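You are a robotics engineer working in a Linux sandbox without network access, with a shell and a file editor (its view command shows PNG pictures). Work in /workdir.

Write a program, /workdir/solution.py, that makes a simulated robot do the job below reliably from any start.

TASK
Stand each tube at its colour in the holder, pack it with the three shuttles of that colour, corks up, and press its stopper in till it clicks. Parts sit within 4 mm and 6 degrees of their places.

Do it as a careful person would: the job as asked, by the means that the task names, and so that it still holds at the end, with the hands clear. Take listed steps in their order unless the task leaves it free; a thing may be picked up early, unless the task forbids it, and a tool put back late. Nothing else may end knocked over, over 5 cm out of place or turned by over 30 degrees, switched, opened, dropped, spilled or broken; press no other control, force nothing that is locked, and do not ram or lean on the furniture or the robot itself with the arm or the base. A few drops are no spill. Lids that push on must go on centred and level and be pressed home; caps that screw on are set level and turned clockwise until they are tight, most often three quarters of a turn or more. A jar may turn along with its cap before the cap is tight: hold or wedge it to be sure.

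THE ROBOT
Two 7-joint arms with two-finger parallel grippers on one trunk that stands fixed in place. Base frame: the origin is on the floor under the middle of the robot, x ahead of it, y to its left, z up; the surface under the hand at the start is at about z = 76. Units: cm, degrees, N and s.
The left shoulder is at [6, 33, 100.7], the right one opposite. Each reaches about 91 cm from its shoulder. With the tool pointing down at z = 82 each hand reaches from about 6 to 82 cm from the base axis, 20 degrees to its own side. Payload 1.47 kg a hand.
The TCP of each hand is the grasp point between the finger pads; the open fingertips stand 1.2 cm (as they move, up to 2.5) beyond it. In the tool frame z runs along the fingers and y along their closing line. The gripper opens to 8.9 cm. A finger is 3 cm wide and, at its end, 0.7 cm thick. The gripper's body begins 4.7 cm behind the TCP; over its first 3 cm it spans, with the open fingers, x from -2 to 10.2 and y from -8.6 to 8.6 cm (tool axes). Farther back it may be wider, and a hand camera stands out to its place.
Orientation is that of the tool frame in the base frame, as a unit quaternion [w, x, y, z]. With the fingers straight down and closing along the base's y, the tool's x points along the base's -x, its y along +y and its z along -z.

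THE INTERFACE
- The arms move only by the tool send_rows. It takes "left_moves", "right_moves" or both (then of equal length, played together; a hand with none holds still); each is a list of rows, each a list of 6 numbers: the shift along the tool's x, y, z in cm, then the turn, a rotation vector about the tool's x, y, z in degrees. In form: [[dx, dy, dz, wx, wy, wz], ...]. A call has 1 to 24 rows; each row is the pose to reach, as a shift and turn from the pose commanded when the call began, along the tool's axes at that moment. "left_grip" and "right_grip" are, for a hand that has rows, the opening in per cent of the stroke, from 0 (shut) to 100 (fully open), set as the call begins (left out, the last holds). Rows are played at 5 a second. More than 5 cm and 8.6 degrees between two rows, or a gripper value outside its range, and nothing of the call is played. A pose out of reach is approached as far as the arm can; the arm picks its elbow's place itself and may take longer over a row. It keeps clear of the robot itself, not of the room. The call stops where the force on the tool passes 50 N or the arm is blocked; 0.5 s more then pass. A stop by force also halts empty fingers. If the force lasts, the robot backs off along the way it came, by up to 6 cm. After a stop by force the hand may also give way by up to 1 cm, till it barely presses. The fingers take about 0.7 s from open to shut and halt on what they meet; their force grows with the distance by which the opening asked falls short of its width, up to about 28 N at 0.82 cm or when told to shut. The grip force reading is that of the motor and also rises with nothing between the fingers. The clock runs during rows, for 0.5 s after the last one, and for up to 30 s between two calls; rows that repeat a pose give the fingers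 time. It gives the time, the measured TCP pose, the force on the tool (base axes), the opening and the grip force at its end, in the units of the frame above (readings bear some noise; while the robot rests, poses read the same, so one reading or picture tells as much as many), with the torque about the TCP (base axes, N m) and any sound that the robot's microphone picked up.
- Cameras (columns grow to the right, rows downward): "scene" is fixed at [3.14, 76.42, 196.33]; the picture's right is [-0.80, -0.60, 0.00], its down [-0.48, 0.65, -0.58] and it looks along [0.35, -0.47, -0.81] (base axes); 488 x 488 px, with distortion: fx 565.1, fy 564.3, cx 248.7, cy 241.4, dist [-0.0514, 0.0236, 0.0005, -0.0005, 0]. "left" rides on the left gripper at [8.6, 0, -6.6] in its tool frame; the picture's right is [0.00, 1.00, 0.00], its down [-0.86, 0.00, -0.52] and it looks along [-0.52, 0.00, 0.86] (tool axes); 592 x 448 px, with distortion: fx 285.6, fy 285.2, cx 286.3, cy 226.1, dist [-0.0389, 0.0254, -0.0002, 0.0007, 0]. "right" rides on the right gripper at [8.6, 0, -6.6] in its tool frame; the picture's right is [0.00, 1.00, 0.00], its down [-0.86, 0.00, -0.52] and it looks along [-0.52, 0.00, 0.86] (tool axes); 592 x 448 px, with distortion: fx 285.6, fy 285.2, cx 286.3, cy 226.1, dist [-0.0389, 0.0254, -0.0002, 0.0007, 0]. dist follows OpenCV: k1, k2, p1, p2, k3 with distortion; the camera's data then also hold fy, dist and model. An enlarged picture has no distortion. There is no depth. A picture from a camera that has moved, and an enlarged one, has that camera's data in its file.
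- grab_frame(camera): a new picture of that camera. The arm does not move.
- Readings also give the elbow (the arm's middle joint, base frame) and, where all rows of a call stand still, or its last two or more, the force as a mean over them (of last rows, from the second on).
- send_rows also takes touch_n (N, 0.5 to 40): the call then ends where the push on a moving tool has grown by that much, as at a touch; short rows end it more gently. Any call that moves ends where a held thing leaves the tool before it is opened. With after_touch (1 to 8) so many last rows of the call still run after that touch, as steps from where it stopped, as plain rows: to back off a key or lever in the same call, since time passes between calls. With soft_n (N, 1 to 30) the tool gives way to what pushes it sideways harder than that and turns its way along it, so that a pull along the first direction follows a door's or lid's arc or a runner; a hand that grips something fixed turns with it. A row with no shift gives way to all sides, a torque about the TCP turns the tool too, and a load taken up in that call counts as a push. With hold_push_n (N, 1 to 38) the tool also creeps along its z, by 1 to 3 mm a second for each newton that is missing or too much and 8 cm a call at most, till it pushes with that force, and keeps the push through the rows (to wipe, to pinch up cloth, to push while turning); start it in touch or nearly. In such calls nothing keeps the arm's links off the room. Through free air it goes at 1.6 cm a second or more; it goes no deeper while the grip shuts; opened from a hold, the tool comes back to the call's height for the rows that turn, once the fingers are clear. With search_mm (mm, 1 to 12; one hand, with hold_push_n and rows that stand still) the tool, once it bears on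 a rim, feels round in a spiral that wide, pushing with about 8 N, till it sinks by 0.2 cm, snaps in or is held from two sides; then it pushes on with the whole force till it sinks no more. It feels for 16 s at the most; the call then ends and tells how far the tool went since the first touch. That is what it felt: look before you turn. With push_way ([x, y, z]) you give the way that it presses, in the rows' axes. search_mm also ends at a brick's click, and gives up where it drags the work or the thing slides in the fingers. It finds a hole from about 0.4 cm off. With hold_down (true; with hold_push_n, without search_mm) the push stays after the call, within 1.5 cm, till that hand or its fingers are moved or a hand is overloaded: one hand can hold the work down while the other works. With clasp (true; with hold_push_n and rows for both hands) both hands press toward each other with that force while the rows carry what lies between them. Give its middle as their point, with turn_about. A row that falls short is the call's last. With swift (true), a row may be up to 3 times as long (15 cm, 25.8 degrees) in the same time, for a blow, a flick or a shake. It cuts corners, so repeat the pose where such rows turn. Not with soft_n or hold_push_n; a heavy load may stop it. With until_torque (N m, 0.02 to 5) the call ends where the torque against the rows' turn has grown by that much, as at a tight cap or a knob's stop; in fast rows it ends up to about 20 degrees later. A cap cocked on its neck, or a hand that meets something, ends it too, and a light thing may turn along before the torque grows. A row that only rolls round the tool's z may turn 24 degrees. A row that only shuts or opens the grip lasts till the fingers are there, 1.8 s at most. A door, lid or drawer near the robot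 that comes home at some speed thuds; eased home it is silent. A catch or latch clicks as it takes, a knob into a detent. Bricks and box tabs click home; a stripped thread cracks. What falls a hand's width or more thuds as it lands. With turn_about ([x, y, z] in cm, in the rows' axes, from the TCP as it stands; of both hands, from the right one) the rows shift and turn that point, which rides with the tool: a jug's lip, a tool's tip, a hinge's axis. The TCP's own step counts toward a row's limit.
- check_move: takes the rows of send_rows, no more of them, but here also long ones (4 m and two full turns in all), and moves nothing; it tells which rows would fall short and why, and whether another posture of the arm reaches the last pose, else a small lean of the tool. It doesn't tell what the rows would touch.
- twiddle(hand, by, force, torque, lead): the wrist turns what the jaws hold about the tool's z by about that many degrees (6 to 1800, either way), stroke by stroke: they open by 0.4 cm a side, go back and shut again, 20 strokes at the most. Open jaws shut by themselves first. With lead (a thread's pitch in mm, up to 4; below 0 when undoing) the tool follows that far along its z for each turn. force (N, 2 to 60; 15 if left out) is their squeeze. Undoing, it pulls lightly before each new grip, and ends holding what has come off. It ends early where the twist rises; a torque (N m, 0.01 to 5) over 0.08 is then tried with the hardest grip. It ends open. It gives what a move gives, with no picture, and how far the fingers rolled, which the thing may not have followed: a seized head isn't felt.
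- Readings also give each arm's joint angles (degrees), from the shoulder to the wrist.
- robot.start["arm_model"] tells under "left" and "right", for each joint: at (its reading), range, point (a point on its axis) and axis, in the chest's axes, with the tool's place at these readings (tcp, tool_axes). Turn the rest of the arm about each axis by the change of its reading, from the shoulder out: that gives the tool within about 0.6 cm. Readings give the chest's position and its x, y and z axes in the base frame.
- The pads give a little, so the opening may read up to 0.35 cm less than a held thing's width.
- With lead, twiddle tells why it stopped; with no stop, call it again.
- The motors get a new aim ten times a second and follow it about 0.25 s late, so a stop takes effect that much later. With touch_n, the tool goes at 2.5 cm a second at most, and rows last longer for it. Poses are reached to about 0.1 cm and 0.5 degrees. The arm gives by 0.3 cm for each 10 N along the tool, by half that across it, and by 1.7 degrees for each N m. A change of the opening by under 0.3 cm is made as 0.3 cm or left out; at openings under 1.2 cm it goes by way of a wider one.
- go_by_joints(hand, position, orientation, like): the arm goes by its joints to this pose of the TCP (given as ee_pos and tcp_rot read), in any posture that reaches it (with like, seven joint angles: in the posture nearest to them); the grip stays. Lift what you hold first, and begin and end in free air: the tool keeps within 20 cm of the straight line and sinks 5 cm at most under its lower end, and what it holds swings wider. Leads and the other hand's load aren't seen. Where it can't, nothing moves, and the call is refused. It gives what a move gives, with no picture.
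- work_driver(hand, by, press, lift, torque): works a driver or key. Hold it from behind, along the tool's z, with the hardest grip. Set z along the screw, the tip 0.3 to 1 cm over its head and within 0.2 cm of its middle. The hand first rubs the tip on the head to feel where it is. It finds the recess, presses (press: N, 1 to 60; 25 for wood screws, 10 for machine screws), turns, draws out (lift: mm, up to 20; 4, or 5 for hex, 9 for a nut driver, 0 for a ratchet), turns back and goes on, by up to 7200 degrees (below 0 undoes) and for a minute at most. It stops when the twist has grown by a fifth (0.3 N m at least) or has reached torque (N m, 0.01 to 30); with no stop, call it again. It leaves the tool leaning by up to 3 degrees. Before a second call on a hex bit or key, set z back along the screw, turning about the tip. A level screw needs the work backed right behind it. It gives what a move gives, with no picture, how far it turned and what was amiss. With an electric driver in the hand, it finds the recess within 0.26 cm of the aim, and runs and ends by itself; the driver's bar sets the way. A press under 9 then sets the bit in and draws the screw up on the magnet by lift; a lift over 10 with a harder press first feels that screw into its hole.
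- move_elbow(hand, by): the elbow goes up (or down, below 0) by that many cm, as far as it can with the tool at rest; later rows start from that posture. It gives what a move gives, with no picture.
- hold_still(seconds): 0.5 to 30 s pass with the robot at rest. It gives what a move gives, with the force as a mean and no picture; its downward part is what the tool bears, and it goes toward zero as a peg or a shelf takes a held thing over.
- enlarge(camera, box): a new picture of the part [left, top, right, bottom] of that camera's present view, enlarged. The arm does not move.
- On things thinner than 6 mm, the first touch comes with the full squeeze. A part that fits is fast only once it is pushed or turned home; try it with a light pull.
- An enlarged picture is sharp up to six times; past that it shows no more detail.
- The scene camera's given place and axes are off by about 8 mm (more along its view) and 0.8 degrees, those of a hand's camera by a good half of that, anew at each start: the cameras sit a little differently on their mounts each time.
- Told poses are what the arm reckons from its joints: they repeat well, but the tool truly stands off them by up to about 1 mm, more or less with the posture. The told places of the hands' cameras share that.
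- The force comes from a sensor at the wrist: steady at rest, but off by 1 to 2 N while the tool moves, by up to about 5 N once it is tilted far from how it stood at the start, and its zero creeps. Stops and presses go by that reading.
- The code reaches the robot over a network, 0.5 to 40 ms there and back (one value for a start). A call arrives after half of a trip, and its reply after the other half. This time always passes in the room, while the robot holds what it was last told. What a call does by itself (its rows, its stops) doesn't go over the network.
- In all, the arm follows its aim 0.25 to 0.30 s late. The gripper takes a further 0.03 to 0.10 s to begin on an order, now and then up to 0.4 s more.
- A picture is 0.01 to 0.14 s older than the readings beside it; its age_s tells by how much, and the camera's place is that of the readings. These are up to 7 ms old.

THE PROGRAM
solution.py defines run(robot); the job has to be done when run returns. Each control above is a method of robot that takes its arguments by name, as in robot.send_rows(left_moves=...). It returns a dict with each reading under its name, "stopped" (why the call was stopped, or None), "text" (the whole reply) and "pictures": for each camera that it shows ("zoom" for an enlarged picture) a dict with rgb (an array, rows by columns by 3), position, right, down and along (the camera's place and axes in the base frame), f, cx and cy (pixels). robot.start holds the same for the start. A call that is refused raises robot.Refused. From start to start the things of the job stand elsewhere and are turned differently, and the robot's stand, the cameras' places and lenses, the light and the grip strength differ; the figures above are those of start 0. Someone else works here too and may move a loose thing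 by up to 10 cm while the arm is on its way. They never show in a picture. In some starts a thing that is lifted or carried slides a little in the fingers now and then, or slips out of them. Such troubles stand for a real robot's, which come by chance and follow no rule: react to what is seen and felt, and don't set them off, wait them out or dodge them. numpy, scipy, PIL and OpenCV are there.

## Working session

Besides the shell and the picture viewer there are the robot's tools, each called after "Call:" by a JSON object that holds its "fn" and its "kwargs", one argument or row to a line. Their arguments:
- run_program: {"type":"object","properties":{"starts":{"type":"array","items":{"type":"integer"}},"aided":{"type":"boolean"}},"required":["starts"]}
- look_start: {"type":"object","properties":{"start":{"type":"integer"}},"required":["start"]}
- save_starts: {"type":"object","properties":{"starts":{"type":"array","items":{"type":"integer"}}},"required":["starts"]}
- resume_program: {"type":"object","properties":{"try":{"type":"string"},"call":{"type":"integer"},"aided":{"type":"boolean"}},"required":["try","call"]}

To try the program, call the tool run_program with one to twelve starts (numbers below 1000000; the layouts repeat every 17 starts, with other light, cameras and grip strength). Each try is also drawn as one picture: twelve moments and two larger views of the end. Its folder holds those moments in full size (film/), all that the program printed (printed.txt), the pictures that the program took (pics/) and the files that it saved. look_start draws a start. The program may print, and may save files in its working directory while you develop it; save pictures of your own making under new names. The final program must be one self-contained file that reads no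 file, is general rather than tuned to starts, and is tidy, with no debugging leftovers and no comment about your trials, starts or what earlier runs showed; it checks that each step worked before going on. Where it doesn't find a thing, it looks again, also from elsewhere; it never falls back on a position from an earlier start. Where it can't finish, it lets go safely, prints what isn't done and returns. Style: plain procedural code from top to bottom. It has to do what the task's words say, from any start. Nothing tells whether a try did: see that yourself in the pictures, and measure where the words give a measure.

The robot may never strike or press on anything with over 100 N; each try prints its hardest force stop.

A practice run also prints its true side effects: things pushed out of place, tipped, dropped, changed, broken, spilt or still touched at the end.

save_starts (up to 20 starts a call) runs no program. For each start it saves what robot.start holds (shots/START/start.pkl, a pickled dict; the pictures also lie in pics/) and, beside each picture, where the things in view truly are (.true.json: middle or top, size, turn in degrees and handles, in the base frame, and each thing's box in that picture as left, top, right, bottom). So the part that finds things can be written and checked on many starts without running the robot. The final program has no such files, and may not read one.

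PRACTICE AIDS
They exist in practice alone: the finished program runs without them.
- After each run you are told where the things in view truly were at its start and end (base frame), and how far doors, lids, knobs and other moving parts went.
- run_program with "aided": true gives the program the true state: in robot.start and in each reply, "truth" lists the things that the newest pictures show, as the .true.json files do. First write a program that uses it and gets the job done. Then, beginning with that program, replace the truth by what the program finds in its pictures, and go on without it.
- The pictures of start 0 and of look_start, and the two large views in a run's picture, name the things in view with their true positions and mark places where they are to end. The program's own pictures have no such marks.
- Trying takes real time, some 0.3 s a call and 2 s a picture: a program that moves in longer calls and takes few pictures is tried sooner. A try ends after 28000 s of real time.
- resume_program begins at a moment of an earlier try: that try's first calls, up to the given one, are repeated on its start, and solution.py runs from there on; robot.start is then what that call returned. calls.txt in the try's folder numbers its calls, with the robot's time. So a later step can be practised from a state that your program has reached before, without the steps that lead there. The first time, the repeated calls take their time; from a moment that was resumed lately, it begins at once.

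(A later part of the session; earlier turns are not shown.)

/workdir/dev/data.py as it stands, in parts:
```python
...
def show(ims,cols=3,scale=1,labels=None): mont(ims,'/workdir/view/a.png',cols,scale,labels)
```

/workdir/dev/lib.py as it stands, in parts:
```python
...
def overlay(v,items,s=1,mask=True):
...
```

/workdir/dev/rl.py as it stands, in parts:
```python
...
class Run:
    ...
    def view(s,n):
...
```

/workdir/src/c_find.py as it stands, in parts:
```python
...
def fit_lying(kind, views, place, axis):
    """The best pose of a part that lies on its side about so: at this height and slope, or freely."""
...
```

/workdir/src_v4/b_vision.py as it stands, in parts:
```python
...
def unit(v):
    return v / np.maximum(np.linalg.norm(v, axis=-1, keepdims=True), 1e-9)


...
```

Call:
{"fn": "run_program", "kwargs": {
  "starts": [170,171,172,173,174,175,176,177,178,179,180,181],
  "aided": true
}}

```text
start 170: the program ran to its end; ended at 1305 s after 853 calls; force stops 0; side effects: none; picture: runs/028_start170/film.png
truly, at the start (base frame, cm): tube holder middle [54.4, 13.9, 77.8], turned 166.0 degrees; short green tube middle [58.8, 31.8, 84.4], turned -88.0 degrees; green-band shuttle middle [51.8, -11.8, 81.1], turned 86.0 degrees; green-band shuttle middle [58.6, -27.8, 81.1], turned 86.0 degrees; green-band shuttle middle [66.9, -20.5, 81.1], turned 86.0 degrees; short blue tube middle [58.2, 54.5, 84.4], turned 178.0 degrees; blue-band shuttle middle [51.3, -19.6, 81.1], turned 86.0 degrees; blue-band shuttle middle [59.6, -12.2, 81.1], turned 86.0 degrees; blue-band shuttle middle [66.6, -30.1, 81.1], turned 99.0 degrees; short red tube middle [58.5, 41.3, 84.4], turned -88.0 degrees; red-band shuttle middle [46.0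, -30.1, 80.8], turned 112.0 degrees; red-band shuttle middle [59.1, -20.0, 81.1], turned 86.0 degrees; red-band shuttle middle [67.4, -12.7, 81.1], turned 86.0 degrees; white tube stopper middle [46.1, 55.5, 77.9], turned 176.0 degrees; white tube stopper middle [49.8, 41.0, 78.0], turned 92.0 degrees; white tube stopper middle [47.0, 28.3, 78.0], turned -107.0 degrees
truly, at the end (base frame, cm): tube holder middle [54.4, 13.9, 77.8], turned 166.0 degrees; short green tube middle [63.7, 11.6, 84.8], turned -107.0 degrees; green-band shuttle middle [63.8, 11.5, 84.4], turned 142.0 degrees; green-band shuttle middle [63.7, 11.6, 86.9], turned 145.0 degrees; short blue tube middle [54.4, 13.9, 84.8], turned 131.0 degrees; blue-band shuttle middle [54.4, 13.8, 81.9], turned 142.0 degrees; blue-band shuttle middle [73.4, 0.2, 77.9], turned 39.0 degrees; blue-band shuttle middle [54.5, 13.7, 84.5], turned 163.0 degrees; short red tube middle [45.3, 16.1, 84.8], turned -147.0 degrees; red-band shuttle middle [45.2, 16.1, 81.9], turned 151.0 degrees; red-band shuttle middle [45.3, 16.2, 84.4], turned 92.0 degrees; red-band shuttle middle [45.3, 16.3, 86.9], turned 96.0 degrees; white tube stopper middle [46.1, 55.5, 77.9], turned 176.0 degrees; white tube stopper middle [49.8, 41.0, 78.0], turned 92.0 degrees; white tube stopper middle [47.0, 28.3, 78.0], turned -107.0 degrees; tube board middle [54.2, 41.1, 76.4], turned -88.0 degrees
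not done: the red tube stands in the holder, holds 3 of 3 shuttles and isn't closed
not done: the green tube stands in the holder, holds 3 of 3 shuttles and isn't closed
not done: the blue tube stands in the holder, holds 2 of 3 shuttles and isn't closed
['stopped in row 1 (left hand)', 'stopped in row 5 (right hand', 'the fingers met something be', 'no hand can take the fallen ', 'no hand can take the fallen ', "the shuttle isn't where it w"]

start 171: the program ran to its end; ended at 772 s after 594 calls; force stops 0; side effects: none; picture: runs/028_start171/film.png
truly, at the start (base frame, cm): tube holder middle [59.1, 1.7, 77.8], turned 168.0 degrees; short green tube middle [63.8, 28.4, 84.4], turned -88.0 degrees; green-band shuttle middle [55.2, -14.3, 81.1], turned 6.0 degrees; green-band shuttle middle [64.6, -32.4, 81.1], turned 93.0 degrees; green-band shuttle middle [72.0, -24.2, 81.1], turned 93.0 degrees; short blue tube middle [63.1, 47.4, 84.4], turned -88.0 degrees; blue-band shuttle middle [56.5, -28.1, 81.1], turned 4.0 degrees; blue-band shuttle middle [63.6, -13.1, 81.1], turned 3.0 degrees; blue-band shuttle middle [73.3, -37.5, 80.9], turned 63.0 degrees; short red tube middle [63.4, 37.9, 84.4], turned -88.0 degrees; red-band shuttle middle [53.1, -36.5, 80.8], turned 88.0 degrees; red-band shuttle middle [64.2, -24.6, 81.1], turned 93.0 degrees; red-band shuttle middle [74.4, -13.5, 80.9], turned 100.0 degrees; white tube stopper middle [50.8, 50.7, 78.0], turned -162.0 degrees; white tube stopper middle [54.8, 37.6, 78.0], turned 92.0 degrees; white tube stopper middle [53.7, 25.4, 78.0], turned -57.0 degrees
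truly, at the end (base frame, cm): tube holder middle [59.1, 1.7, 77.8], turned 168.0 degrees; short green tube middle [68.5, -0.3, 84.8], turned -100.0 degrees; green-band shuttle middle [68.4, -0.3, 81.9], turned 47.0 degrees; short blue tube middle [59.1, 1.6, 84.8], turned -157.0 degrees; blue-band shuttle middle [59.1, 1.7, 81.9], turned 46.0 degrees; blue-band shuttle middle [59.0, 1.6, 84.4], turned 46.0 degrees; short red tube middle [49.8, 3.6, 84.8], turned -163.0 degrees; red-band shuttle middle [49.7, 3.7, 81.9], turned 107.0 degrees; white tube stopper middle [49.8, 3.6, 92.9], turned 105.0 degrees; white tube stopper middle [59.1, 1.6, 92.9], turned 18.0 degrees; white tube stopper middle [68.5, -0.3, 92.9], turned -110.0 degrees; tube board middle [59.1, 37.7, 76.4], turned -88.0 degrees; shuttle board middle [64.2, -24.6, 76.4], turned -87.0 degrees
[]

start 172: the program ran to its end; ended at 862 s after 644 calls; force stops 0; side effects: none; picture: runs/028_start172/film.png
truly, at the start (base frame, cm): tube holder middle [65.9, -0.8, 77.8], turned 85.0 degrees; short green tube middle [68.1, 22.2, 84.4], turned -90.0 degrees; green-band shuttle middle [60.2, -21.7, 81.1], turned 90.0 degrees; green-band shuttle middle [68.0, -37.3, 81.1], turned 90.0 degrees; green-band shuttle middle [75.8, -29.5, 81.1], turned 90.0 degrees; short blue tube middle [68.3, 41.2, 84.4], turned -90.0 degrees; blue-band shuttle middle [60.2, -29.5, 81.1], turned 90.0 degrees; blue-band shuttle middle [68.0, -21.7, 81.1], turned 90.0 degrees; blue-band shuttle middle [79.8, -39.5, 80.9], turned -157.0 degrees; short red tube middle [68.2, 31.7, 84.4], turned -90.0 degrees; red-band shuttle middle [60.2, -37.3, 81.1], turned 90.0 degrees; red-band shuttle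 middle [68.0, -29.5, 81.1], turned 90.0 degrees; red-band shuttle middle [75.8, -21.7, 81.1], turned 90.0 degrees; white tube stopper middle [58.6, 45.9, 77.9], turned -17.0 degrees; white tube stopper middle [59.5, 31.7, 78.0], turned 90.0 degrees; white tube stopper middle [55.6, 20.7, 78.0], turned -64.0 degrees
truly, at the end (base frame, cm): tube holder middle [65.9, -0.8, 77.8], turned 85.0 degrees; short green tube middle [65.2, -10.3, 84.8], turned -166.0 degrees; short blue tube middle [65.9, -0.7, 84.8], turned -152.0 degrees; short red tube middle [66.6, 8.6, 84.8], turned -147.0 degrees; red-band shuttle middle [66.7, 8.6, 84.4], turned 136.0 degrees; white tube stopper middle [65.2, -10.3, 92.9], turned -54.0 degrees; white tube stopper middle [65.9, -0.7, 92.9], turned 25.0 degrees; white tube stopper middle [66.6, 8.6, 92.9], turned -108.0 degrees; tube board middle [63.9, 31.7, 76.4], turned -90.0 degrees; shuttle board middle [68.0, -29.5, 76.4], turned -90.0 degrees
["the shuttle isn't where it w"]

start 173: the program ran to its end; ended at 786 s after 590 calls; force stops 0; side effects: none; picture: runs/028_start173/film.png
truly, at the start (base frame, cm): tube holder middle [65.2, 3.8, 77.8], turned 175.0 degrees; short green tube middle [69.2, 21.3, 84.4], turned -90.0 degrees; green-band shuttle middle [60.1, -23.3, 81.1], turned 92.0 degrees; green-band shuttle middle [68.5, -38.5, 81.1], turned 92.0 degrees; green-band shuttle middle [76.0, -30.5, 81.1], turned 92.0 degrees; short blue tube middle [69.0, 40.3, 84.4], turned -90.0 degrees; blue-band shuttle middle [60.4, -31.0, 81.1], turned 92.0 degrees; blue-band shuttle middle [67.9, -23.0, 81.1], turned 92.0 degrees; blue-band shuttle middle [76.3, -38.3, 81.1], turned 92.0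 degrees; short red tube middle [69.1, 30.8, 84.4], turned -90.0 degrees; red-band shuttle middle [55.6, -40.6, 80.9], turned 61.0 degrees; red-band shuttle middle [68.2, -30.8, 81.1], turned 92.0 degrees; red-band shuttle middle [75.7, -22.7, 81.1], turned 92.0 degrees; white tube stopper middle [56.0, 41.9, 78.0], turned -4.0 degrees; white tube stopper middle [60.4, 30.7, 78.0], turned 90.0 degrees; white tube stopper middle [58.8, 21.2, 78.0], turned 16.0 degrees
truly, at the end (base frame, cm): tube holder middle [65.2, 3.8, 77.8], turned 175.0 degrees; short green tube middle [74.7, 2.9, 84.8], turned -116.0 degrees; green-band shuttle middle [74.7, 3.0, 81.9], turned 82.0 degrees; short blue tube middle [65.2, 3.8, 84.8], turned -148.0 degrees; short red tube middle [55.8, 4.7, 84.8], turned -152.0 degrees; white tube stopper middle [55.8, 4.7, 92.9], turned -44.0 degrees; white tube stopper middle [65.2, 3.8, 92.9], turned 30.0 degrees; white tube stopper middle [74.7, 2.9, 92.9], turned -33.0 degrees; tube board middle [64.8, 30.8, 76.4], turned -90.0 degrees; shuttle board middle [68.2, -30.8, 76.4], turned -88.0 degrees
[]

start 174: the program ran to its end; ended at 913 s after 694 calls; force stops 0; side effects: none; picture: runs/028_start174/film.png
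truly, at the start (base frame, cm): tube holder middle [52.8, 1.4, 77.8], turned 163.0 degrees; short green tube middle [59.7, 21.1, 84.4], turned -87.0 degrees; green-band shuttle middle [46.1, -20.0, 80.9], turned 131.0 degrees; green-band shuttle middle [58.9, -37.2, 81.1], turned 88.0 degrees; green-band shuttle middle [66.9, -29.6, 81.1], turned 88.0 degrees; short blue tube middle [58.7, 40.1, 84.4], turned -87.0 degrees; blue-band shuttle middle [50.6, -32.8, 81.1], turned 5.0 degrees; blue-band shuttle middle [59.4, -21.6, 81.1], turned 88.0 degrees; blue-band shuttle middle [66.7, -37.4, 81.1], turned 88.0 degrees; short red tube middle [59.2, 30.6, 84.4], turned -87.0 degrees; red-band shuttle middle [49.0, -41.6, 80.9], turned -14.0 degrees; red-band shuttle middle [59.1, -29.4, 81.1], turned 88.0 degrees; red-band shuttle middle [68.5, -21.8, 81.1], turned 175.0 degrees; white tube stopper middle [45.6, 41.2, 78.0], turned -83.0 degrees; white tube stopper middle [50.5, 30.2, 78.0], turned 93.0 degrees; white tube stopper middle [48.0, 18.5, 78.0], turned 37.0 degrees
truly, at the end (base frame, cm): tube holder middle [52.8, 1.4, 77.8], turned 163.0 degrees; short green tube middle [62.0, -1.3, 84.8], turned -107.0 degrees; green-band shuttle middle [61.9, -1.2, 81.9], turned 158.0 degrees; green-band shuttle middle [61.9, -1.1, 84.4], turned 142.0 degrees; short blue tube middle [52.9, 1.5, 84.8], turned -151.0 degrees; blue-band shuttle middle [52.8, 1.5, 81.9], turned 65.0 degrees; blue-band shuttle middle [52.8, 1.4, 84.4], turned 109.0 degrees; short red tube middle [43.8, 4.1, 84.8], turned -158.0 degrees; red-band shuttle middle [43.8, 4.0, 81.9], turned 40.0 degrees; red-band shuttle middle [43.7, 4.1, 84.4], turned 145.0 degrees; red-band shuttle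 middle [43.8, 4.2, 86.9], turned -148.0 degrees; white tube stopper middle [43.8, 4.1, 92.9], turned -169.0 degrees; white tube stopper middle [52.9, 1.5, 92.9], turned 41.0 degrees; white tube stopper middle [62.0, -1.3, 92.9], turned -13.0 degrees; tube board middle [54.9, 30.4, 76.4], turned -87.0 degrees; shuttle board middle [59.1, -29.4, 76.4], turned -92.0 degrees
["the shuttle isn't where it w", 'stopped in row 3 (right hand']

start 175: the program ran to its end; ended at 824 s after 626 calls; force stops 0; side effects: none; picture: runs/028_start175/film.png
truly, at the start (base frame, cm): tube holder middle [53.1, 3.0, 77.8], turned -6.0 degrees; short green tube middle [57.6, 21.5, 84.4], turned -7.0 degrees; green-band shuttle middle [50.6, -20.6, 81.1], turned 88.0 degrees; green-band shuttle middle [57.8, -36.4, 81.1], turned 88.0 degrees; green-band shuttle middle [65.9, -28.9, 81.1], turned 88.0 degrees; short blue tube middle [58.8, 41.0, 84.4], turned -90.0 degrees; blue-band shuttle middle [50.3, -28.4, 81.1], turned 88.0 degrees; blue-band shuttle middle [58.4, -20.8, 81.1], turned 88.0 degrees; blue-band shuttle middle [67.3, -42.1, 80.8], turned 35.0 degrees; short red tube middle [58.8, 31.5, 84.4], turned -90.0 degrees; red-band shuttle middle [49.3, -39.7, 81.1], turned 76.0 degrees; red-band shuttle middle [58.1, -28.6, 81.1], turned 88.0 degrees; red-band shuttle middle [66.2, -21.1, 81.1], turned 88.0 degrees; white tube stopper middle [49.1, 45.4, 78.0], turned 133.0 degrees; white tube stopper middle [50.1, 31.5, 78.0], turned 90.0 degrees; white tube stopper middle [47.5, 18.5, 78.0], turned 109.0 degrees
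truly, at the end (base frame, cm): tube holder middle [53.2, 3.0, 77.8], turned -6.0 degrees; short green tube middle [43.7, 4.1, 84.8], turned -32.0 degrees; short blue tube middle [53.2, 3.1, 84.8], turned -155.0 degrees; blue-band shuttle middle [53.1, 3.2, 84.4], turned 147.0 degrees; blue-band shuttle middle [53.1, 3.1, 86.9], turned 83.0 degrees; short red tube middle [62.6, 2.0, 84.8], turned -117.0 degrees; white tube stopper middle [43.7, 4.1, 92.9], turned 77.0 degrees; white tube stopper middle [53.2, 3.1, 92.9], turned 34.0 degrees; white tube stopper middle [62.6, 2.0, 92.9], turned 76.0 degrees; tube board middle [54.5, 31.5, 76.4], turned -90.0 degrees; shuttle board middle [58.1, -28.6, 76.4], turned -92.0 degrees
["the stopper isn't between th"]

start 176: the program ran to its end; ended at 749 s after 577 calls; force stops 0; side effects: none; picture: runs/028_start176/film.png
truly, at the start (base frame, cm): tube holder middle [54.9, -1.5, 77.8], turned 3.0 degrees; short green tube middle [58.8, 20.9, 84.4], turned -89.0 degrees; green-band shuttle middle [50.8, -25.1, 81.1], turned -104.0 degrees; green-band shuttle middle [60.1, -42.5, 81.1], turned 93.0 degrees; green-band shuttle middle [67.5, -34.3, 81.1], turned 93.0 degrees; short blue tube middle [58.5, 39.9, 84.4], turned -89.0 degrees; blue-band shuttle middle [51.9, -35.2, 81.1], turned 93.0 degrees; blue-band shuttle middle [59.2, -26.9, 81.1], turned 93.0 degrees; blue-band shuttle middle [67.9, -42.0, 81.1], turned 93.0 degrees; short red tube middle [58.6, 30.4, 84.4], turned -89.0 degrees; red-band shuttle middle [50.9, -43.8, 81.1], turned 152.0 degrees; red-band shuttle middle [59.7, -34.7, 81.1], turned 93.0 degrees; red-band shuttle middle [67.0, -26.5, 81.1], turned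 93.0 degrees; white tube stopper middle [46.9, 40.6, 78.0], turned -90.0 degrees; white tube stopper middle [49.9, 30.3, 78.0], turned 91.0 degrees; white tube stopper middle [49.3, 17.7, 78.0], turned -180.0 degrees
truly, at the end (base frame, cm): tube holder middle [55.0, -1.5, 77.8], turned 3.0 degrees; short green tube middle [45.5, -2.0, 84.8], turned -117.0 degrees; green-band shuttle middle [45.5, -1.9, 81.9], turned -52.0 degrees; short blue tube middle [55.0, -1.6, 84.8], turned -157.0 degrees; blue-band shuttle middle [54.9, -1.6, 81.9], turned 171.0 degrees; blue-band shuttle middle [54.9, -1.6, 84.4], turned 131.0 degrees; short red tube middle [64.4, -0.9, 84.8], turned -154.0 degrees; white tube stopper middle [64.4, -0.9, 92.9], turned -166.0 degrees; white tube stopper middle [55.0, -1.6, 92.9], turned 46.0 degrees; white tube stopper middle [45.5, -2.0, 92.9], turned -166.0 degrees; tube board middle [54.3, 30.3, 76.4], turned -89.0 degrees; shuttle board middle [59.7, -34.7, 76.4], turned -87.0 degrees
[]

start 177: the program ran to its end; ended at 1002 s after 723 calls; force stops 0; side effects: none; picture: runs/028_start177/film.png
truly, at the start (base frame, cm): tube holder middle [57.8, -5.7, 77.8], turned -44.0 degrees; short green tube middle [63.2, 16.7, 84.4], turned -92.0 degrees; green-band shuttle middle [55.2, -26.7, 81.1], turned 90.0 degrees; green-band shuttle middle [63.0, -42.3, 81.1], turned 90.0 degrees; green-band shuttle middle [70.8, -34.5, 81.1], turned 90.0 degrees; short blue tube middle [64.0, 35.7, 84.4], turned -92.0 degrees; blue-band shuttle middle [55.2, -34.5, 81.1], turned 90.0 degrees; blue-band shuttle middle [63.0, -26.7, 81.1], turned 90.0 degrees; blue-band shuttle middle [72.7, -43.0, 81.1],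 turned 24.0 degrees; short red tube middle [63.6, 26.2, 84.4], turned -92.0 degrees; red-band shuttle middle [55.2, -42.3, 81.1], turned 90.0 degrees; red-band shuttle middle [63.0, -34.5, 81.1], turned 90.0 degrees; red-band shuttle middle [74.0, -26.1, 81.1], turned -100.0 degrees; white tube stopper middle [55.3, 36.1, 78.0], turned 88.0 degrees; white tube stopper middle [51.7, 24.5, 78.0], turned -1.0 degrees; white tube stopper middle [52.1, 14.9, 78.0], turned 163.0 degrees
truly, at the end (base frame, cm): tube holder middle [57.8, -5.7, 77.8], turned -44.0 degrees; short green tube middle [51.1, 0.9, 84.8], turned -88.0 degrees; green-band shuttle middle [51.0, 0.9, 81.9], turned 142.0 degrees; green-band shuttle middle [51.0, 0.9, 84.4], turned 158.0 degrees; green-band shuttle middle [51.1, 0.9, 86.9], turned 144.0 degrees; short blue tube middle [57.8, -5.7, 84.8], turned -132.0 degrees; blue-band shuttle middle [57.8, -5.7, 84.4], turned 140.0 degrees; blue-band shuttle middle [57.9, -5.8, 86.9], turned 98.0 degrees; short red tube middle [64.6, -12.3, 84.8], turned -160.0 degrees; red-band shuttle middle [64.6, -12.3, 84.4], turned 131.0 degrees; white tube stopper middle [57.8, -5.7, 92.9], turned 11.0 degrees; white tube stopper middle [64.6, -12.3, 92.9], turned -63.0 degrees; white tube stopper middle [51.1, 0.9, 92.9], turned 153.0 degrees; shuttle board middle [63.0, -34.5, 76.4], turned -90.0 degrees; tube board middle [59.3, 26.4, 76.4], turned -92.0 degrees
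['stopped in row 4 (right hand', 'stopped in row 5 (right hand']

start 178: the program ran to its end; ended at 818 s after 609 calls; force stops 0; side effects: none; picture: runs/028_start178/film.png
truly, at the start (base frame, cm): tube holder middle [57.1, 11.3, 77.8], turned 6.0 degrees; short green tube middle [63.8, 37.0, 84.4], turned -90.0 degrees; green-band shuttle middle [55.2, -6.7, 81.1], turned 90.0 degrees; green-band shuttle middle [63.0, -22.3, 81.1], turned 90.0 degrees; green-band shuttle middle [70.8, -14.5, 81.1], turned 90.0 degrees; short blue tube middle [63.8, 56.0, 84.4], turned -90.0 degrees; blue-band shuttle middle [54.4, -17.6, 81.1], turned 7.0 degrees; blue-band shuttle middle [63.0, -6.7, 81.1], turned 90.0 degrees; blue-band shuttle middle [70.8, -22.3, 81.1], turned 90.0 degrees; short red tube middle [63.8, 46.5, 84.4], turned -90.0 degrees; red-band shuttle middle [51.6, -27.5, 80.8], turned -60.0 degrees; red-band shuttle middle [63.0, -14.5, 81.1], turned 90.0 degrees; red-band shuttle middle [72.8, -1.2, 80.8], turned -34.0 degrees; white tube stopper middle [55.1, 56.0, 78.0], turned 90.0 degrees; white tube stopper middle [55.1, 46.5, 78.0], turned 90.0 degrees; white tube stopper middle [55.1, 37.0, 78.0], turned 90.0 degrees
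truly, at the end (base frame, cm): tube holder middle [57.1, 11.3, 77.8], turned 6.0 degrees; short green tube middle [47.7, 10.3, 84.8], turned -124.0 degrees; green-band shuttle middle [47.7, 10.3, 81.9], turned 127.0 degrees; green-band shuttle middle [47.8, 10.2, 84.4], turned 150.0 degrees; short blue tube middle [57.2, 11.3, 84.8], turned -148.0 degrees; blue-band shuttle middle [57.1, 11.4, 81.9], turned 0.0 degrees; blue-band shuttle middle [57.0, 11.4, 84.4], turned 90.0 degrees; short red tube middle [66.6, 12.3, 84.8], turned -146.0 degrees; red-band shuttle middle [66.6, 12.4, 81.9], turned 23.0 degrees; red-band shuttle middle [66.7, 12.4, 84.4], turned 76.0 degrees; red-band shuttle middle [66.7, 12.4, 86.9], turned -24.0 degrees; white tube stopper middle [66.6, 12.3, 92.9], turned 10.0 degrees; white tube stopper middle [47.7, 10.3, 92.9], turned 21.0 degrees; white tube stopper middle [57.2, 11.3, 92.9], turned 25.0 degrees; tube board middle [59.5, 46.5, 76.4], turned -90.0 degrees
[]

start 179: the program ran to its end; ended at 885 s after 646 calls; force stops 0; side effects: none; picture: runs/028_start179/film.png
truly, at the start (base frame, cm): tube holder middle [63.3, 15.2, 77.8], turned -151.0 degrees; short green tube middle [68.5, 36.6, 84.4], turned -91.0 degrees; green-band shuttle middle [60.4, -5.0, 81.1], turned 7.0 degrees; green-band shuttle middle [68.0, -22.3, 81.1], turned 90.0 degrees; green-band shuttle middle [75.8, -14.5, 81.1], turned 90.0 degrees; short blue tube middle [68.8, 55.5, 84.4], turned -91.0 degrees; blue-band shuttle middle [58.5, -15.9, 81.1], turned -32.0 degrees; blue-band shuttle middle [68.0, -6.7, 81.1], turned 90.0 degrees; blue-band shuttle middle [78.5, -27.0, 80.8], turned 100.0 degrees; short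 red tube middle [68.7, 46.1, 84.4], turned -91.0 degrees; red-band shuttle middle [56.5, -26.1, 80.8], turned 32.0 degrees; red-band shuttle middle [68.0, -14.5, 81.1], turned 90.0 degrees; red-band shuttle middle [79.2, -1.8, 80.8], turned 91.0 degrees; white tube stopper middle [60.1, 55.7, 78.0], turned 89.0 degrees; white tube stopper middle [60.0, 46.2, 78.0], turned 89.0 degrees; white tube stopper middle [59.8, 36.7, 78.0], turned 89.0 degrees
truly, at the end (base frame, cm): tube holder middle [63.3, 15.2, 77.8], turned -151.0 degrees; short green tube middle [71.6, 19.7, 84.8], turned -140.0 degrees; green-band shuttle middle [71.6, 19.8, 84.4], turned 179.0 degrees; short blue tube middle [63.3, 15.2, 84.8], turned -115.0 degrees; blue-band shuttle middle [63.3, 15.1, 84.4], turned 85.0 degrees; blue-band shuttle middle [63.3, 15.1, 86.9], turned 139.0 degrees; short red tube middle [55.0, 10.5, 84.8], turned -152.0 degrees; red-band shuttle middle [54.9, 10.5, 81.9], turned 64.0 degrees; red-band shuttle middle [54.9, 10.4, 84.4], turned 81.0 degrees; red-band shuttle middle [55.1, 10.4, 86.9], turned 138.0 degrees; white tube stopper middle [63.3, 15.2, 92.9], turned 26.0 degrees; white tube stopper middle [71.6, 19.7, 92.9], turned 29.0 degrees; white tube stopper middle [55.0, 10.5, 92.9], turned 23.0 degrees; tube board middle [64.4, 46.1, 76.4], turned -91.0 degrees
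["the shuttle isn't where it w"]

start 180: the program ran to its end; ended at 903 s after 656 calls; force stops 0; side effects: none; picture: runs/028_start180/film.png
truly, at the start (base frame, cm): tube holder middle [65.6, 0.3, 77.8], turned -174.0 degrees; short green tube middle [68.5, 21.8, 84.4], turned -89.0 degrees; green-band shuttle middle [55.3, -18.5, 80.8], turned 76.0 degrees; green-band shuttle middle [68.0, -37.3, 81.1], turned 90.0 degrees; green-band shuttle middle [78.9, -31.8, 81.1], turned -81.0 degrees; short blue tube middle [68.1, 40.8, 84.4], turned -89.0 degrees; blue-band shuttle middle [60.2, -29.5, 81.1], turned 90.0 degrees; blue-band shuttle middle [65.6, -18.7, 81.1], turned 146.0 degrees; blue-band shuttle middle [79.4, -41.1, 80.8], turned -59.0 degrees; short red tube middle [68.3, 31.3, 84.4], turned -89.0 degrees; red-band shuttle middle [56.7, -41.0, 80.8], turned 29.0 degrees; red-band shuttle middle [68.0, -29.5, 81.1], turned 90.0 degrees; red-band shuttle middle [78.0, -21.6, 81.1], turned -177.0 degrees; white tube stopper middle [59.4, 40.6, 78.0], turned 91.0 degrees; white tube stopper middle [59.6, 31.1, 78.0], turned 91.0 degrees; white tube stopper middle [59.8, 21.6, 78.0], turned 91.0 degrees
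truly, at the end (base frame, cm): tube holder middle [65.7, 0.2, 77.8], turned -174.0 degrees; short green tube middle [75.1, 1.1, 84.8], turned -129.0 degrees; green-band shuttle middle [75.0, 1.2, 81.9], turned 47.0 degrees; short blue tube middle [65.7, 0.3, 84.8], turned -148.0 degrees; short red tube middle [56.2, -0.7, 84.8], turned -157.0 degrees; white tube stopper middle [56.2, -0.7, 92.9], turned 13.0 degrees; white tube stopper middle [75.1, 1.1, 92.9], turned 31.0 degrees; white tube stopper middle [65.7, 0.3, 92.9], turned 40.0 degrees; tube board middle [64.0, 31.2, 76.4], turned -89.0 degrees; shuttle board middle [68.0, -29.5, 76.4], turned -90.0 degrees
["the shuttle isn't where it w"]

start 181: the program ran to its end; ended at 851 s after 626 calls; force stops 0; side effects: none; picture: runs/028_start181/film.png
truly, at the start (base frame, cm): tube holder middle [58.5, 5.2, 77.8], turned 145.0 degrees; short green tube middle [58.9, 25.6, 84.4], turned -88.0 degrees; green-band shuttle middle [47.6, -12.6, 80.9], turned 178.0 degrees; green-band shuttle middle [58.0, -32.3, 81.1], turned 90.0 degrees; green-band shuttle middle [65.8, -24.5, 81.1], turned 90.0 degrees; short blue tube middle [59.8, 44.4, 84.4], turned 5.0 degrees; blue-band shuttle middle [50.2, -24.5, 81.1], turned 90.0 degrees; blue-band shuttle middle [58.0, -16.7, 81.1], turned 90.0 degrees; blue-band shuttle middle [65.8, -32.3, 81.1], turned 90.0 degrees; short red tube middle [58.6, 35.1, 84.4], turned -88.0 degrees; red-band shuttle middle [48.4, -33.3, 81.1], turned -44.0 degrees; red-band shuttle middle [58.0, -24.5, 81.1], turned 90.0 degrees; red-band shuttle middle [65.8, -16.7, 81.1], turned 90.0 degrees; white tube stopper middle [47.1, 45.8, 78.0], turned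 -135.0 degrees; white tube stopper middle [45.6, 34.7, 78.0], turned -73.0 degrees; white tube stopper middle [50.2, 25.3, 78.0], turned 92.0 degrees
truly, at the end (base frame, cm): tube holder middle [58.5, 5.2, 77.8], turned 145.0 degrees; short green tube middle [66.4, -0.2, 84.8], turned -109.0 degrees; short blue tube middle [58.6, 5.2, 84.8], turned -34.0 degrees; blue-band shuttle middle [58.6, 5.1, 84.4], turned 77.0 degrees; short red tube middle [50.7, 10.6, 84.8], turned -149.0 degrees; red-band shuttle middle [50.7, 10.6, 81.9], turned 38.0 degrees; red-band shuttle middle [50.7, 10.6, 84.4], turned 153.0 degrees; white tube stopper middle [66.4, -0.2, 92.9], turned 141.0 degrees; white tube stopper middle [50.7, 10.6, 92.9], turned -108.0 degrees; white tube stopper middle [58.6, 5.2, 92.9], turned 39.0 degrees; tube board middle [54.3, 35.0, 76.4], turned -88.0 degrees; shuttle board middle [58.0, -24.5, 76.4], turned -90.0 degrees
["the shuttle isn't where it w"]
```

```bash
cd /workdir/dev; cut -c1-230 ../runs/028_start170/out.txt | grep "lift\|SETBACK\|STOP\|heard\|lean [4-9][0-9]\|lean 1[0-9][0-9]\|recount" | head -50; cat slips.py
```

```text
[85 t130 p22] STOP stopped in row 1 (left hand): the held thing left the tool; the commanded pose is now the measured one
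[85 t130 p22] SETBACK stopped in row 1 (left hand): the held thing left the tool; the commanded pose is now the measured one
[272 t389 p68] ['heard: thud']
[367 t516 p89] STOP stopped in row 5 (right hand): the held thing left the tool; the commanded pose is now the measured one
[367 t516 p89] ['heard: thud']
[367 t516 p89] SETBACK stopped in row 5 (right hand): the held thing left the tool; the commanded pose is now the measured one
      <shuttle blue [73.65 -2.99 77.48] lean 98.3 s0.58> 
[520 t734 p123] >> lift_fallen <shuttle blue [73.65 -2.99 77.48] lean 98.3 s0.58>
[520 t734 p123] plan_lift -> [right, [0.3 0.  2. ] p75.0 r0.0, -75.04, [[ 67.76 -13.06  85.47], M], <shuttle blue [ 67.64 -12.94  84.69] lean 0.0 s0.58>]
[530 t746 p125] plan_lift -> [right, [0.3 0.  2. ] p75.0 r0.0, -73.93, [[ 67.76 -13.06  85.47], M], <shuttle blue [ 67.64 -12.94  84.69] lean 0.0 s0.58>]
[537 t761 p125] SETBACK the fingers met something beside the shuttle
      <shuttle blue [73.77 -3.01 77.38] lean 94.9 s0.56> 
[580 t810 p135] >> lift_fallen <shuttle blue [73.77 -3.01 77.38] lean 94.9 s0.56>
[580 t810 p135] SETBACK no hand can take the fallen shuttle
      <shuttle blue [73.81 -2.79 77.27] lean 100.0 s0.58> 
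[620 t879 p145] >> lift_fallen <shuttle blue [73.81 -2.79 77.27] lean 100.0 s0.58>
[620 t879 p145] SETBACK no hand can take the fallen shuttle
      <shuttle blue [73.72 -2.96 77.41] lean 99.1 s0.56> 
[672 t992 p157] SETBACK the shuttle isn't where it was
      <shuttle blue [73.72 -2.98 77.38] lean 99.9 s0.57> 
[712 t1036 p167] SETBACK no hand can take the shuttle to its place
      <shuttle blue [73.88 -2.79 77.35] lean 100.0 s0.58> 
[748 t1100 p177] SETBACK no hand can take the shuttle to its place
      <shuttle blue [73.77 -2.96 77.42] lean 97.9 s0.57> 
[796 t1208 p189] SETBACK the shuttle isn't where it was
      <shuttle blue [73.67 -3.01 77.6 ] lean 96.0 s0.57> 
[847 t1294 p201] SETBACK the shuttle isn't where it was
from rl import *
for d in sorted(glob.glob(f'/workdir/runs/{sys.argv[1]}*')):
    try: r=Run(os.path.basename(d))
    except Exception as e: continue
    L=[l for l in r.log if 'now' in l and 'time' in l['now']]
    for i,l in enumerate(L):
        s=l['now'].get('stopped') or ''
        if 'left the tool' in s:
            h='left' if 'left hand' in s else 'right'
            j=max(k for k in range(i) if 'pick_up' in L[k]['stack'] and 'squeeze' in L[k]['stack'])
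            print(os.path.basename(d),l['call'],h,'dt %.1f'%(l['now']['time']-L[j]['now']['time']),'from',np.round(L[j]['now'][h+'_ee_pos']),'w',L[j]['now'][h+'_opening'],'at',np.round(l['now'][h+'_ee_pos']),l['stack'][-5:-1],l['now'][h+'_opening'])
```

View /workdir/runs/028_start170/film.png

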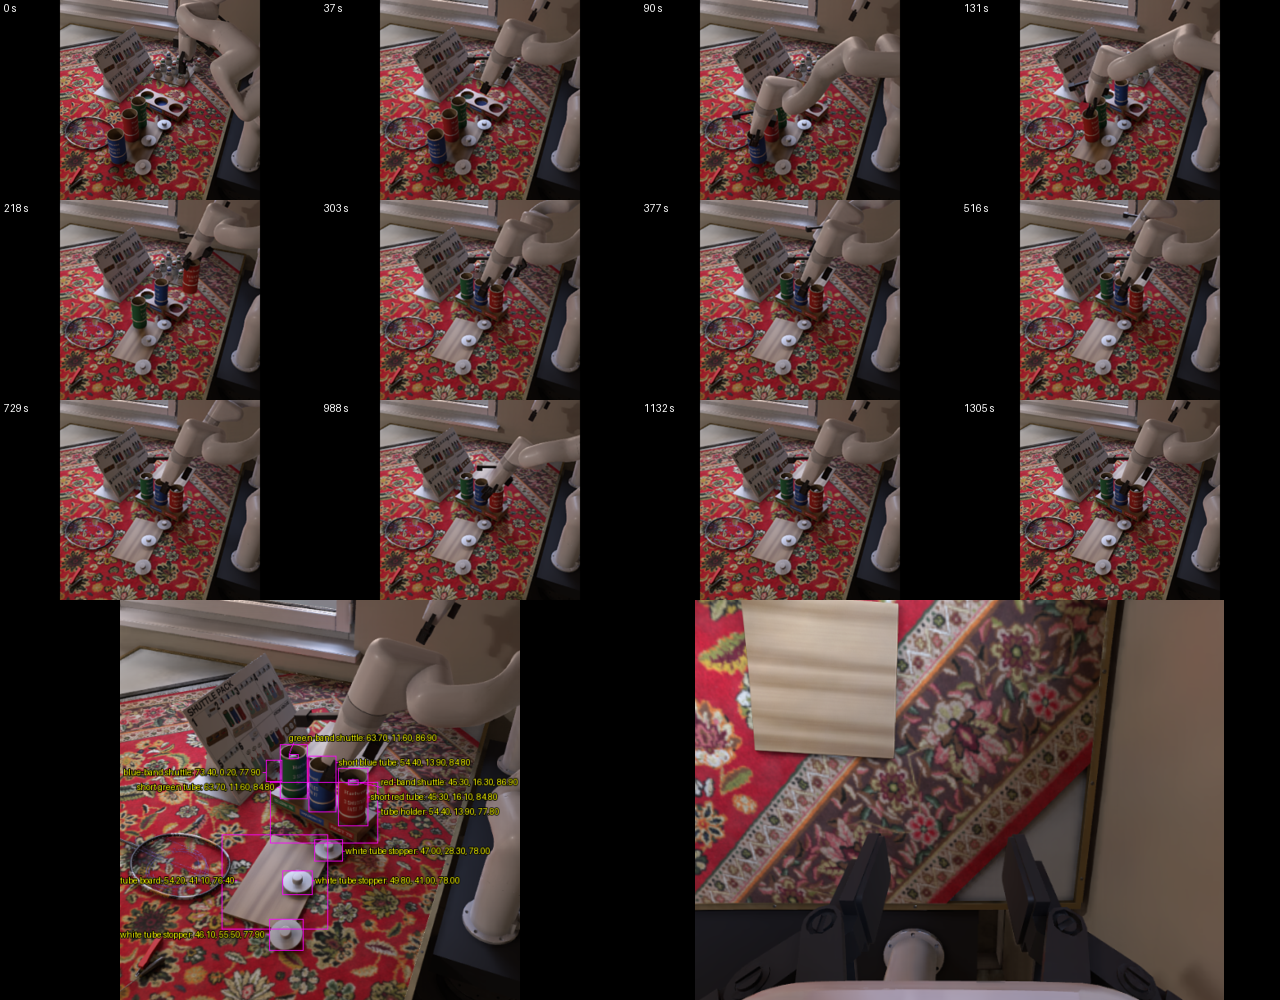

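```bash
cd /workdir/dev; cat > t46.py <<'E'
from rl import *
r=Run('028_start170')
for l in r.log:
    if 'now' in l and 528<=l['call']<=538 and 'time' in l['now']: print(l['call'],l['stack'][-3:],l['now']['right_ee_pos'],l['now']['right_contact_force'],l['now']['right_torque'],l['now']['right_opening'],(l['now']['stopped'] or '')[:150])
print([ (t['name'],t['centre'],t.get('tilt'),t.get('yaw'),t.get('size')) for n in (124,125) for t in r.shots[n]['now']['truth'] if 'tube' not in t['name']])
vs=[r.view(n) for n in (124,125)]
f=fit_lying('shuttle',vs,np.array([73.65,-2.99,77.48]),unit(np.array([0.1,-1,-0.15]))); print(f)
show([overlay(v,[('shuttle',f['place'],f['axis'])]) for v in vs],2,1,['a','b'])
E
python3 t46.py; python3 slips.py 028
```

```text
529 ['look_closely', 'move', 'play'] [73.52, 0.65, 100.02] [0.0, 0.0, 0.2] [0.01, 0.02, 0.0] 4.49 
531 ['lift_fallen', 'glide', 'play'] [57.65, -9.11, 106.21] [-0.1, -0.5, 0.1] [0.09, 0.0, 0.03] 3.6 
532 ['lift_fallen', 'glide', 'play'] [50.23, -13.94, 109.16] [-0.3, 0.4, 0.3] [-0.03, -0.03, 0.0] 3.6 
533 ['lift_fallen', 'glide', 'play'] [58.54, -10.24, 105.73] [-0.2, -0.2, 0.2] [0.05, -0.01, 0.0] 3.6 
534 ['lift_fallen', 'glide', 'play'] [67.0, -6.35, 102.05] [-0.1, -0.2, -0.4] [0.06, -0.02, 0.0] 3.6 
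535 ['lift_fallen', 'glide', 'play'] [73.33, -3.54, 99.45] [0.0, -0.4, -0.1] [0.06, 0.0, 0.01] 3.6 
536 ['take', 'move', 'play'] [73.37, -3.55, 86.44] [-0.4, -0.1, -0.1] [0.03, -0.04, -0.03] 3.6 
537 ['take', 'move', 'play'] [73.3, -3.48, 81.65] [-1.3, -0.5, 0.4] [0.02, -0.01, -0.02] 3.57 stopped in row 6 (right hand): the force on the tool changed by as much as was asked; the commanded pose now lies on the row's line, as far along as t
538 ['squeeze', 'move', 'play'] [73.25, -3.46, 81.68] [-1.5, 0.3, 0.8] [0.05, -0.03, 0.01] 4.96 
[('green-band shuttle', [63.8, 11.5, 81.9], 0, 88.0, [6.2, 5.9, 8.7]), ('green-band shuttle', [63.8, 11.5, 84.4], 0, 142.0, [6.2, 5.9, 8.7]), ('green-band shuttle', [63.7, 11.6, 86.9], 1, 145.0, [6.2, 5.9, 8.7]), ('blue-band shuttle', [54.4, 13.8, 81.9], 0, 142.0, [6.2, 5.9, 8.7]), ('blue-band shuttle', [73.4, 0.2, 77.9], 103, 39.0, [6.2, 5.9, 8.7]), ('blue-band shuttle', [54.5, 13.7, 84.5], 1, 163.0, [6.2, 5.9, 8.7]), ('red-band shuttle', [45.2, 16.1, 81.9], 0, 151.0, [6.2, 5.9, 8.7]), ('red-band shuttle', [45.3, 16.2, 84.4], 0, 92.0, [6.2, 5.9, 8.7]), ('red-band shuttle', [45.3, 16.3, 86.9], 0, 96.0, [6.2, 5.9, 8.7]), ('green-band shuttle', [63.8, 11.5, 81.9], 0, 88.0, [6.2, 5.9, 8.7]), ('green-band shuttle', [63.8, 11.5, 84.4], 0, 142.0, [6.2, 5.9, 8.7]), ('green-band shuttle', [63.7, 11.6, 86.9], 1, 145.0, [6.2, 5.9, 8.7]), ('blue-band shuttle', [54.4, 13.8, 81.9], 0, 142.0, [6.2, 5.9, 8.7]), ('blue-band shuttle', [73.4, 0.2, 77.9], 103, 39.0, [6.2, 5.9, 8.7]), ('blue-band shuttle', [54.5, 13.7, 84.5], 1, 163.0, [6.2, 5.9, 8.7]), ('red-band shuttle', [45.2, 16.1, 81.9], 0, 151.0, [6.2, 5.9, 8.7]), ('red-band shuttle', [45.3, 16.2, 84.4], 0, 92.0, [6.2, 5.9, 8.7]), ('red-band shuttle', [45.3, 16.3, 86.9], 0, 96.0, [6.2, 5.9, 8.7])]
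{'kind': 'shuttle', 'place': array([73.69, -2.87, 77.3 ]), 'axis': array([ 0.07, -0.97, -0.22]), 'colour': 'blue', 'score': 0.43119643313258754}
028_start170 85 left dt 1.6 from [59. 41. 91.] w 6.8 at [59. 41. 96.] ['lower_in', 'line_up', 'travel', 'glide'] 6.53
028_start170 367 right dt 2.6 from [ 59. -12.  86.] w 2.55 at [ 59. -12. 105.] ['lower_in', 'line_up', 'travel', 'glide'] 2.18
028_start174 378 right dt 5.2 from [ 59. -22.  86.] w 2.48 at [ 51.  -9. 105.] ['lower_in', 'line_up', 'travel', 'glide'] 2.12
028_start177 329 right dt 2.2 from [ 63. -34.  86.] w 2.55 at [ 63. -34. 103.] ['lower_in', 'line_up', 'travel', 'glide'] 2.13
028_start177 454 right dt 5.7 from [ 73. -43.  86.] w 2.55 at [ 55. -27. 105.] ['lower_in', 'line_up', 'travel', 'glide'] 2.13
```

View /workdir/view/a.png

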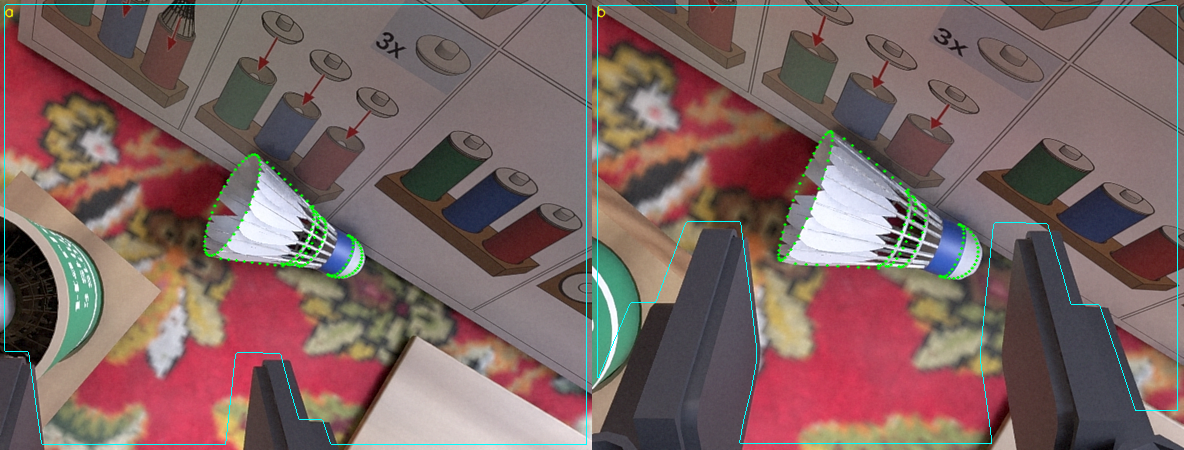

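```bash
cd /workdir/dev; cut -c1-200 ../runs/028_start170/out.txt | sed -n '/^\[537 /,/^\[672 /p' | grep -v "tube\|stopper\|clear_hands\|setback"; python3 - <<'E'
from rl import *
r=Run('028_start170')
print([(t['name'],t['centre'],t.get('yaw'),t.get('size'),t.get('tilt')) for t in r.start['truth'] if not any(k in t['name'] for k in ('shuttle','tube'))])
E
```

```text
[537 t761 p125] SETBACK the fingers met something beside the shuttle
[547 t776 p125] >> survey
[580 t810 p135] world 59.7s {'green': array([64.  , 11.65, 79.6 ]), 'blue': array([54.73, 13.87, 79.6 ]), 'red': array([45.36, 16.12, 79.57])} 
      <shuttle blue [73.77 -3.01 77.38] lean 94.9 s0.56> 
[580 t810 p135] >> lift_fallen <shuttle blue [73.77 -3.01 77.38] lean 94.9 s0.56>
[580 t810 p135] SETBACK no hand can take the fallen shuttle
[585 t845 p135] >> survey
[620 t879 p145] world 61.0s {'green': array([64.  , 11.65, 79.6 ]), 'blue': array([54.73, 13.87, 79.6 ]), 'red': array([45.36, 16.12, 79.57])} 
      <shuttle blue [73.81 -2.79 77.27] lean 100.0 s0.58> 
[620 t879 p145] >> lift_fallen <shuttle blue [73.81 -2.79 77.27] lean 100.0 s0.58>
[620 t879 p145] SETBACK no hand can take the fallen shuttle
[624 t914 p145] >> survey
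[667 t957 p155] world 70.1s {'green': array([64.  , 11.65, 79.6 ]), 'blue': array([54.73, 13.87, 79.6 ]), 'red': array([45.36, 16.12, 79.57])} 
      <shuttle blue [73.72 -2.96 77.41] lean 99.1 s0.56> 
      <shuttle None [50.34 40.08 84.5 ] lean 10.2 s0.39> 
[667 t957 p155] >> pack_shuttle <shuttle None [50.34 40.08 84.5 ] lean 10.2 s0.39> blue
[667 t957 p155] plan_grip -> [left, [-0.79  0.    1.8 ] p28.0 r0.0, 21.07]
[672 t992 p157] find_standing shuttle -> []
[]
```

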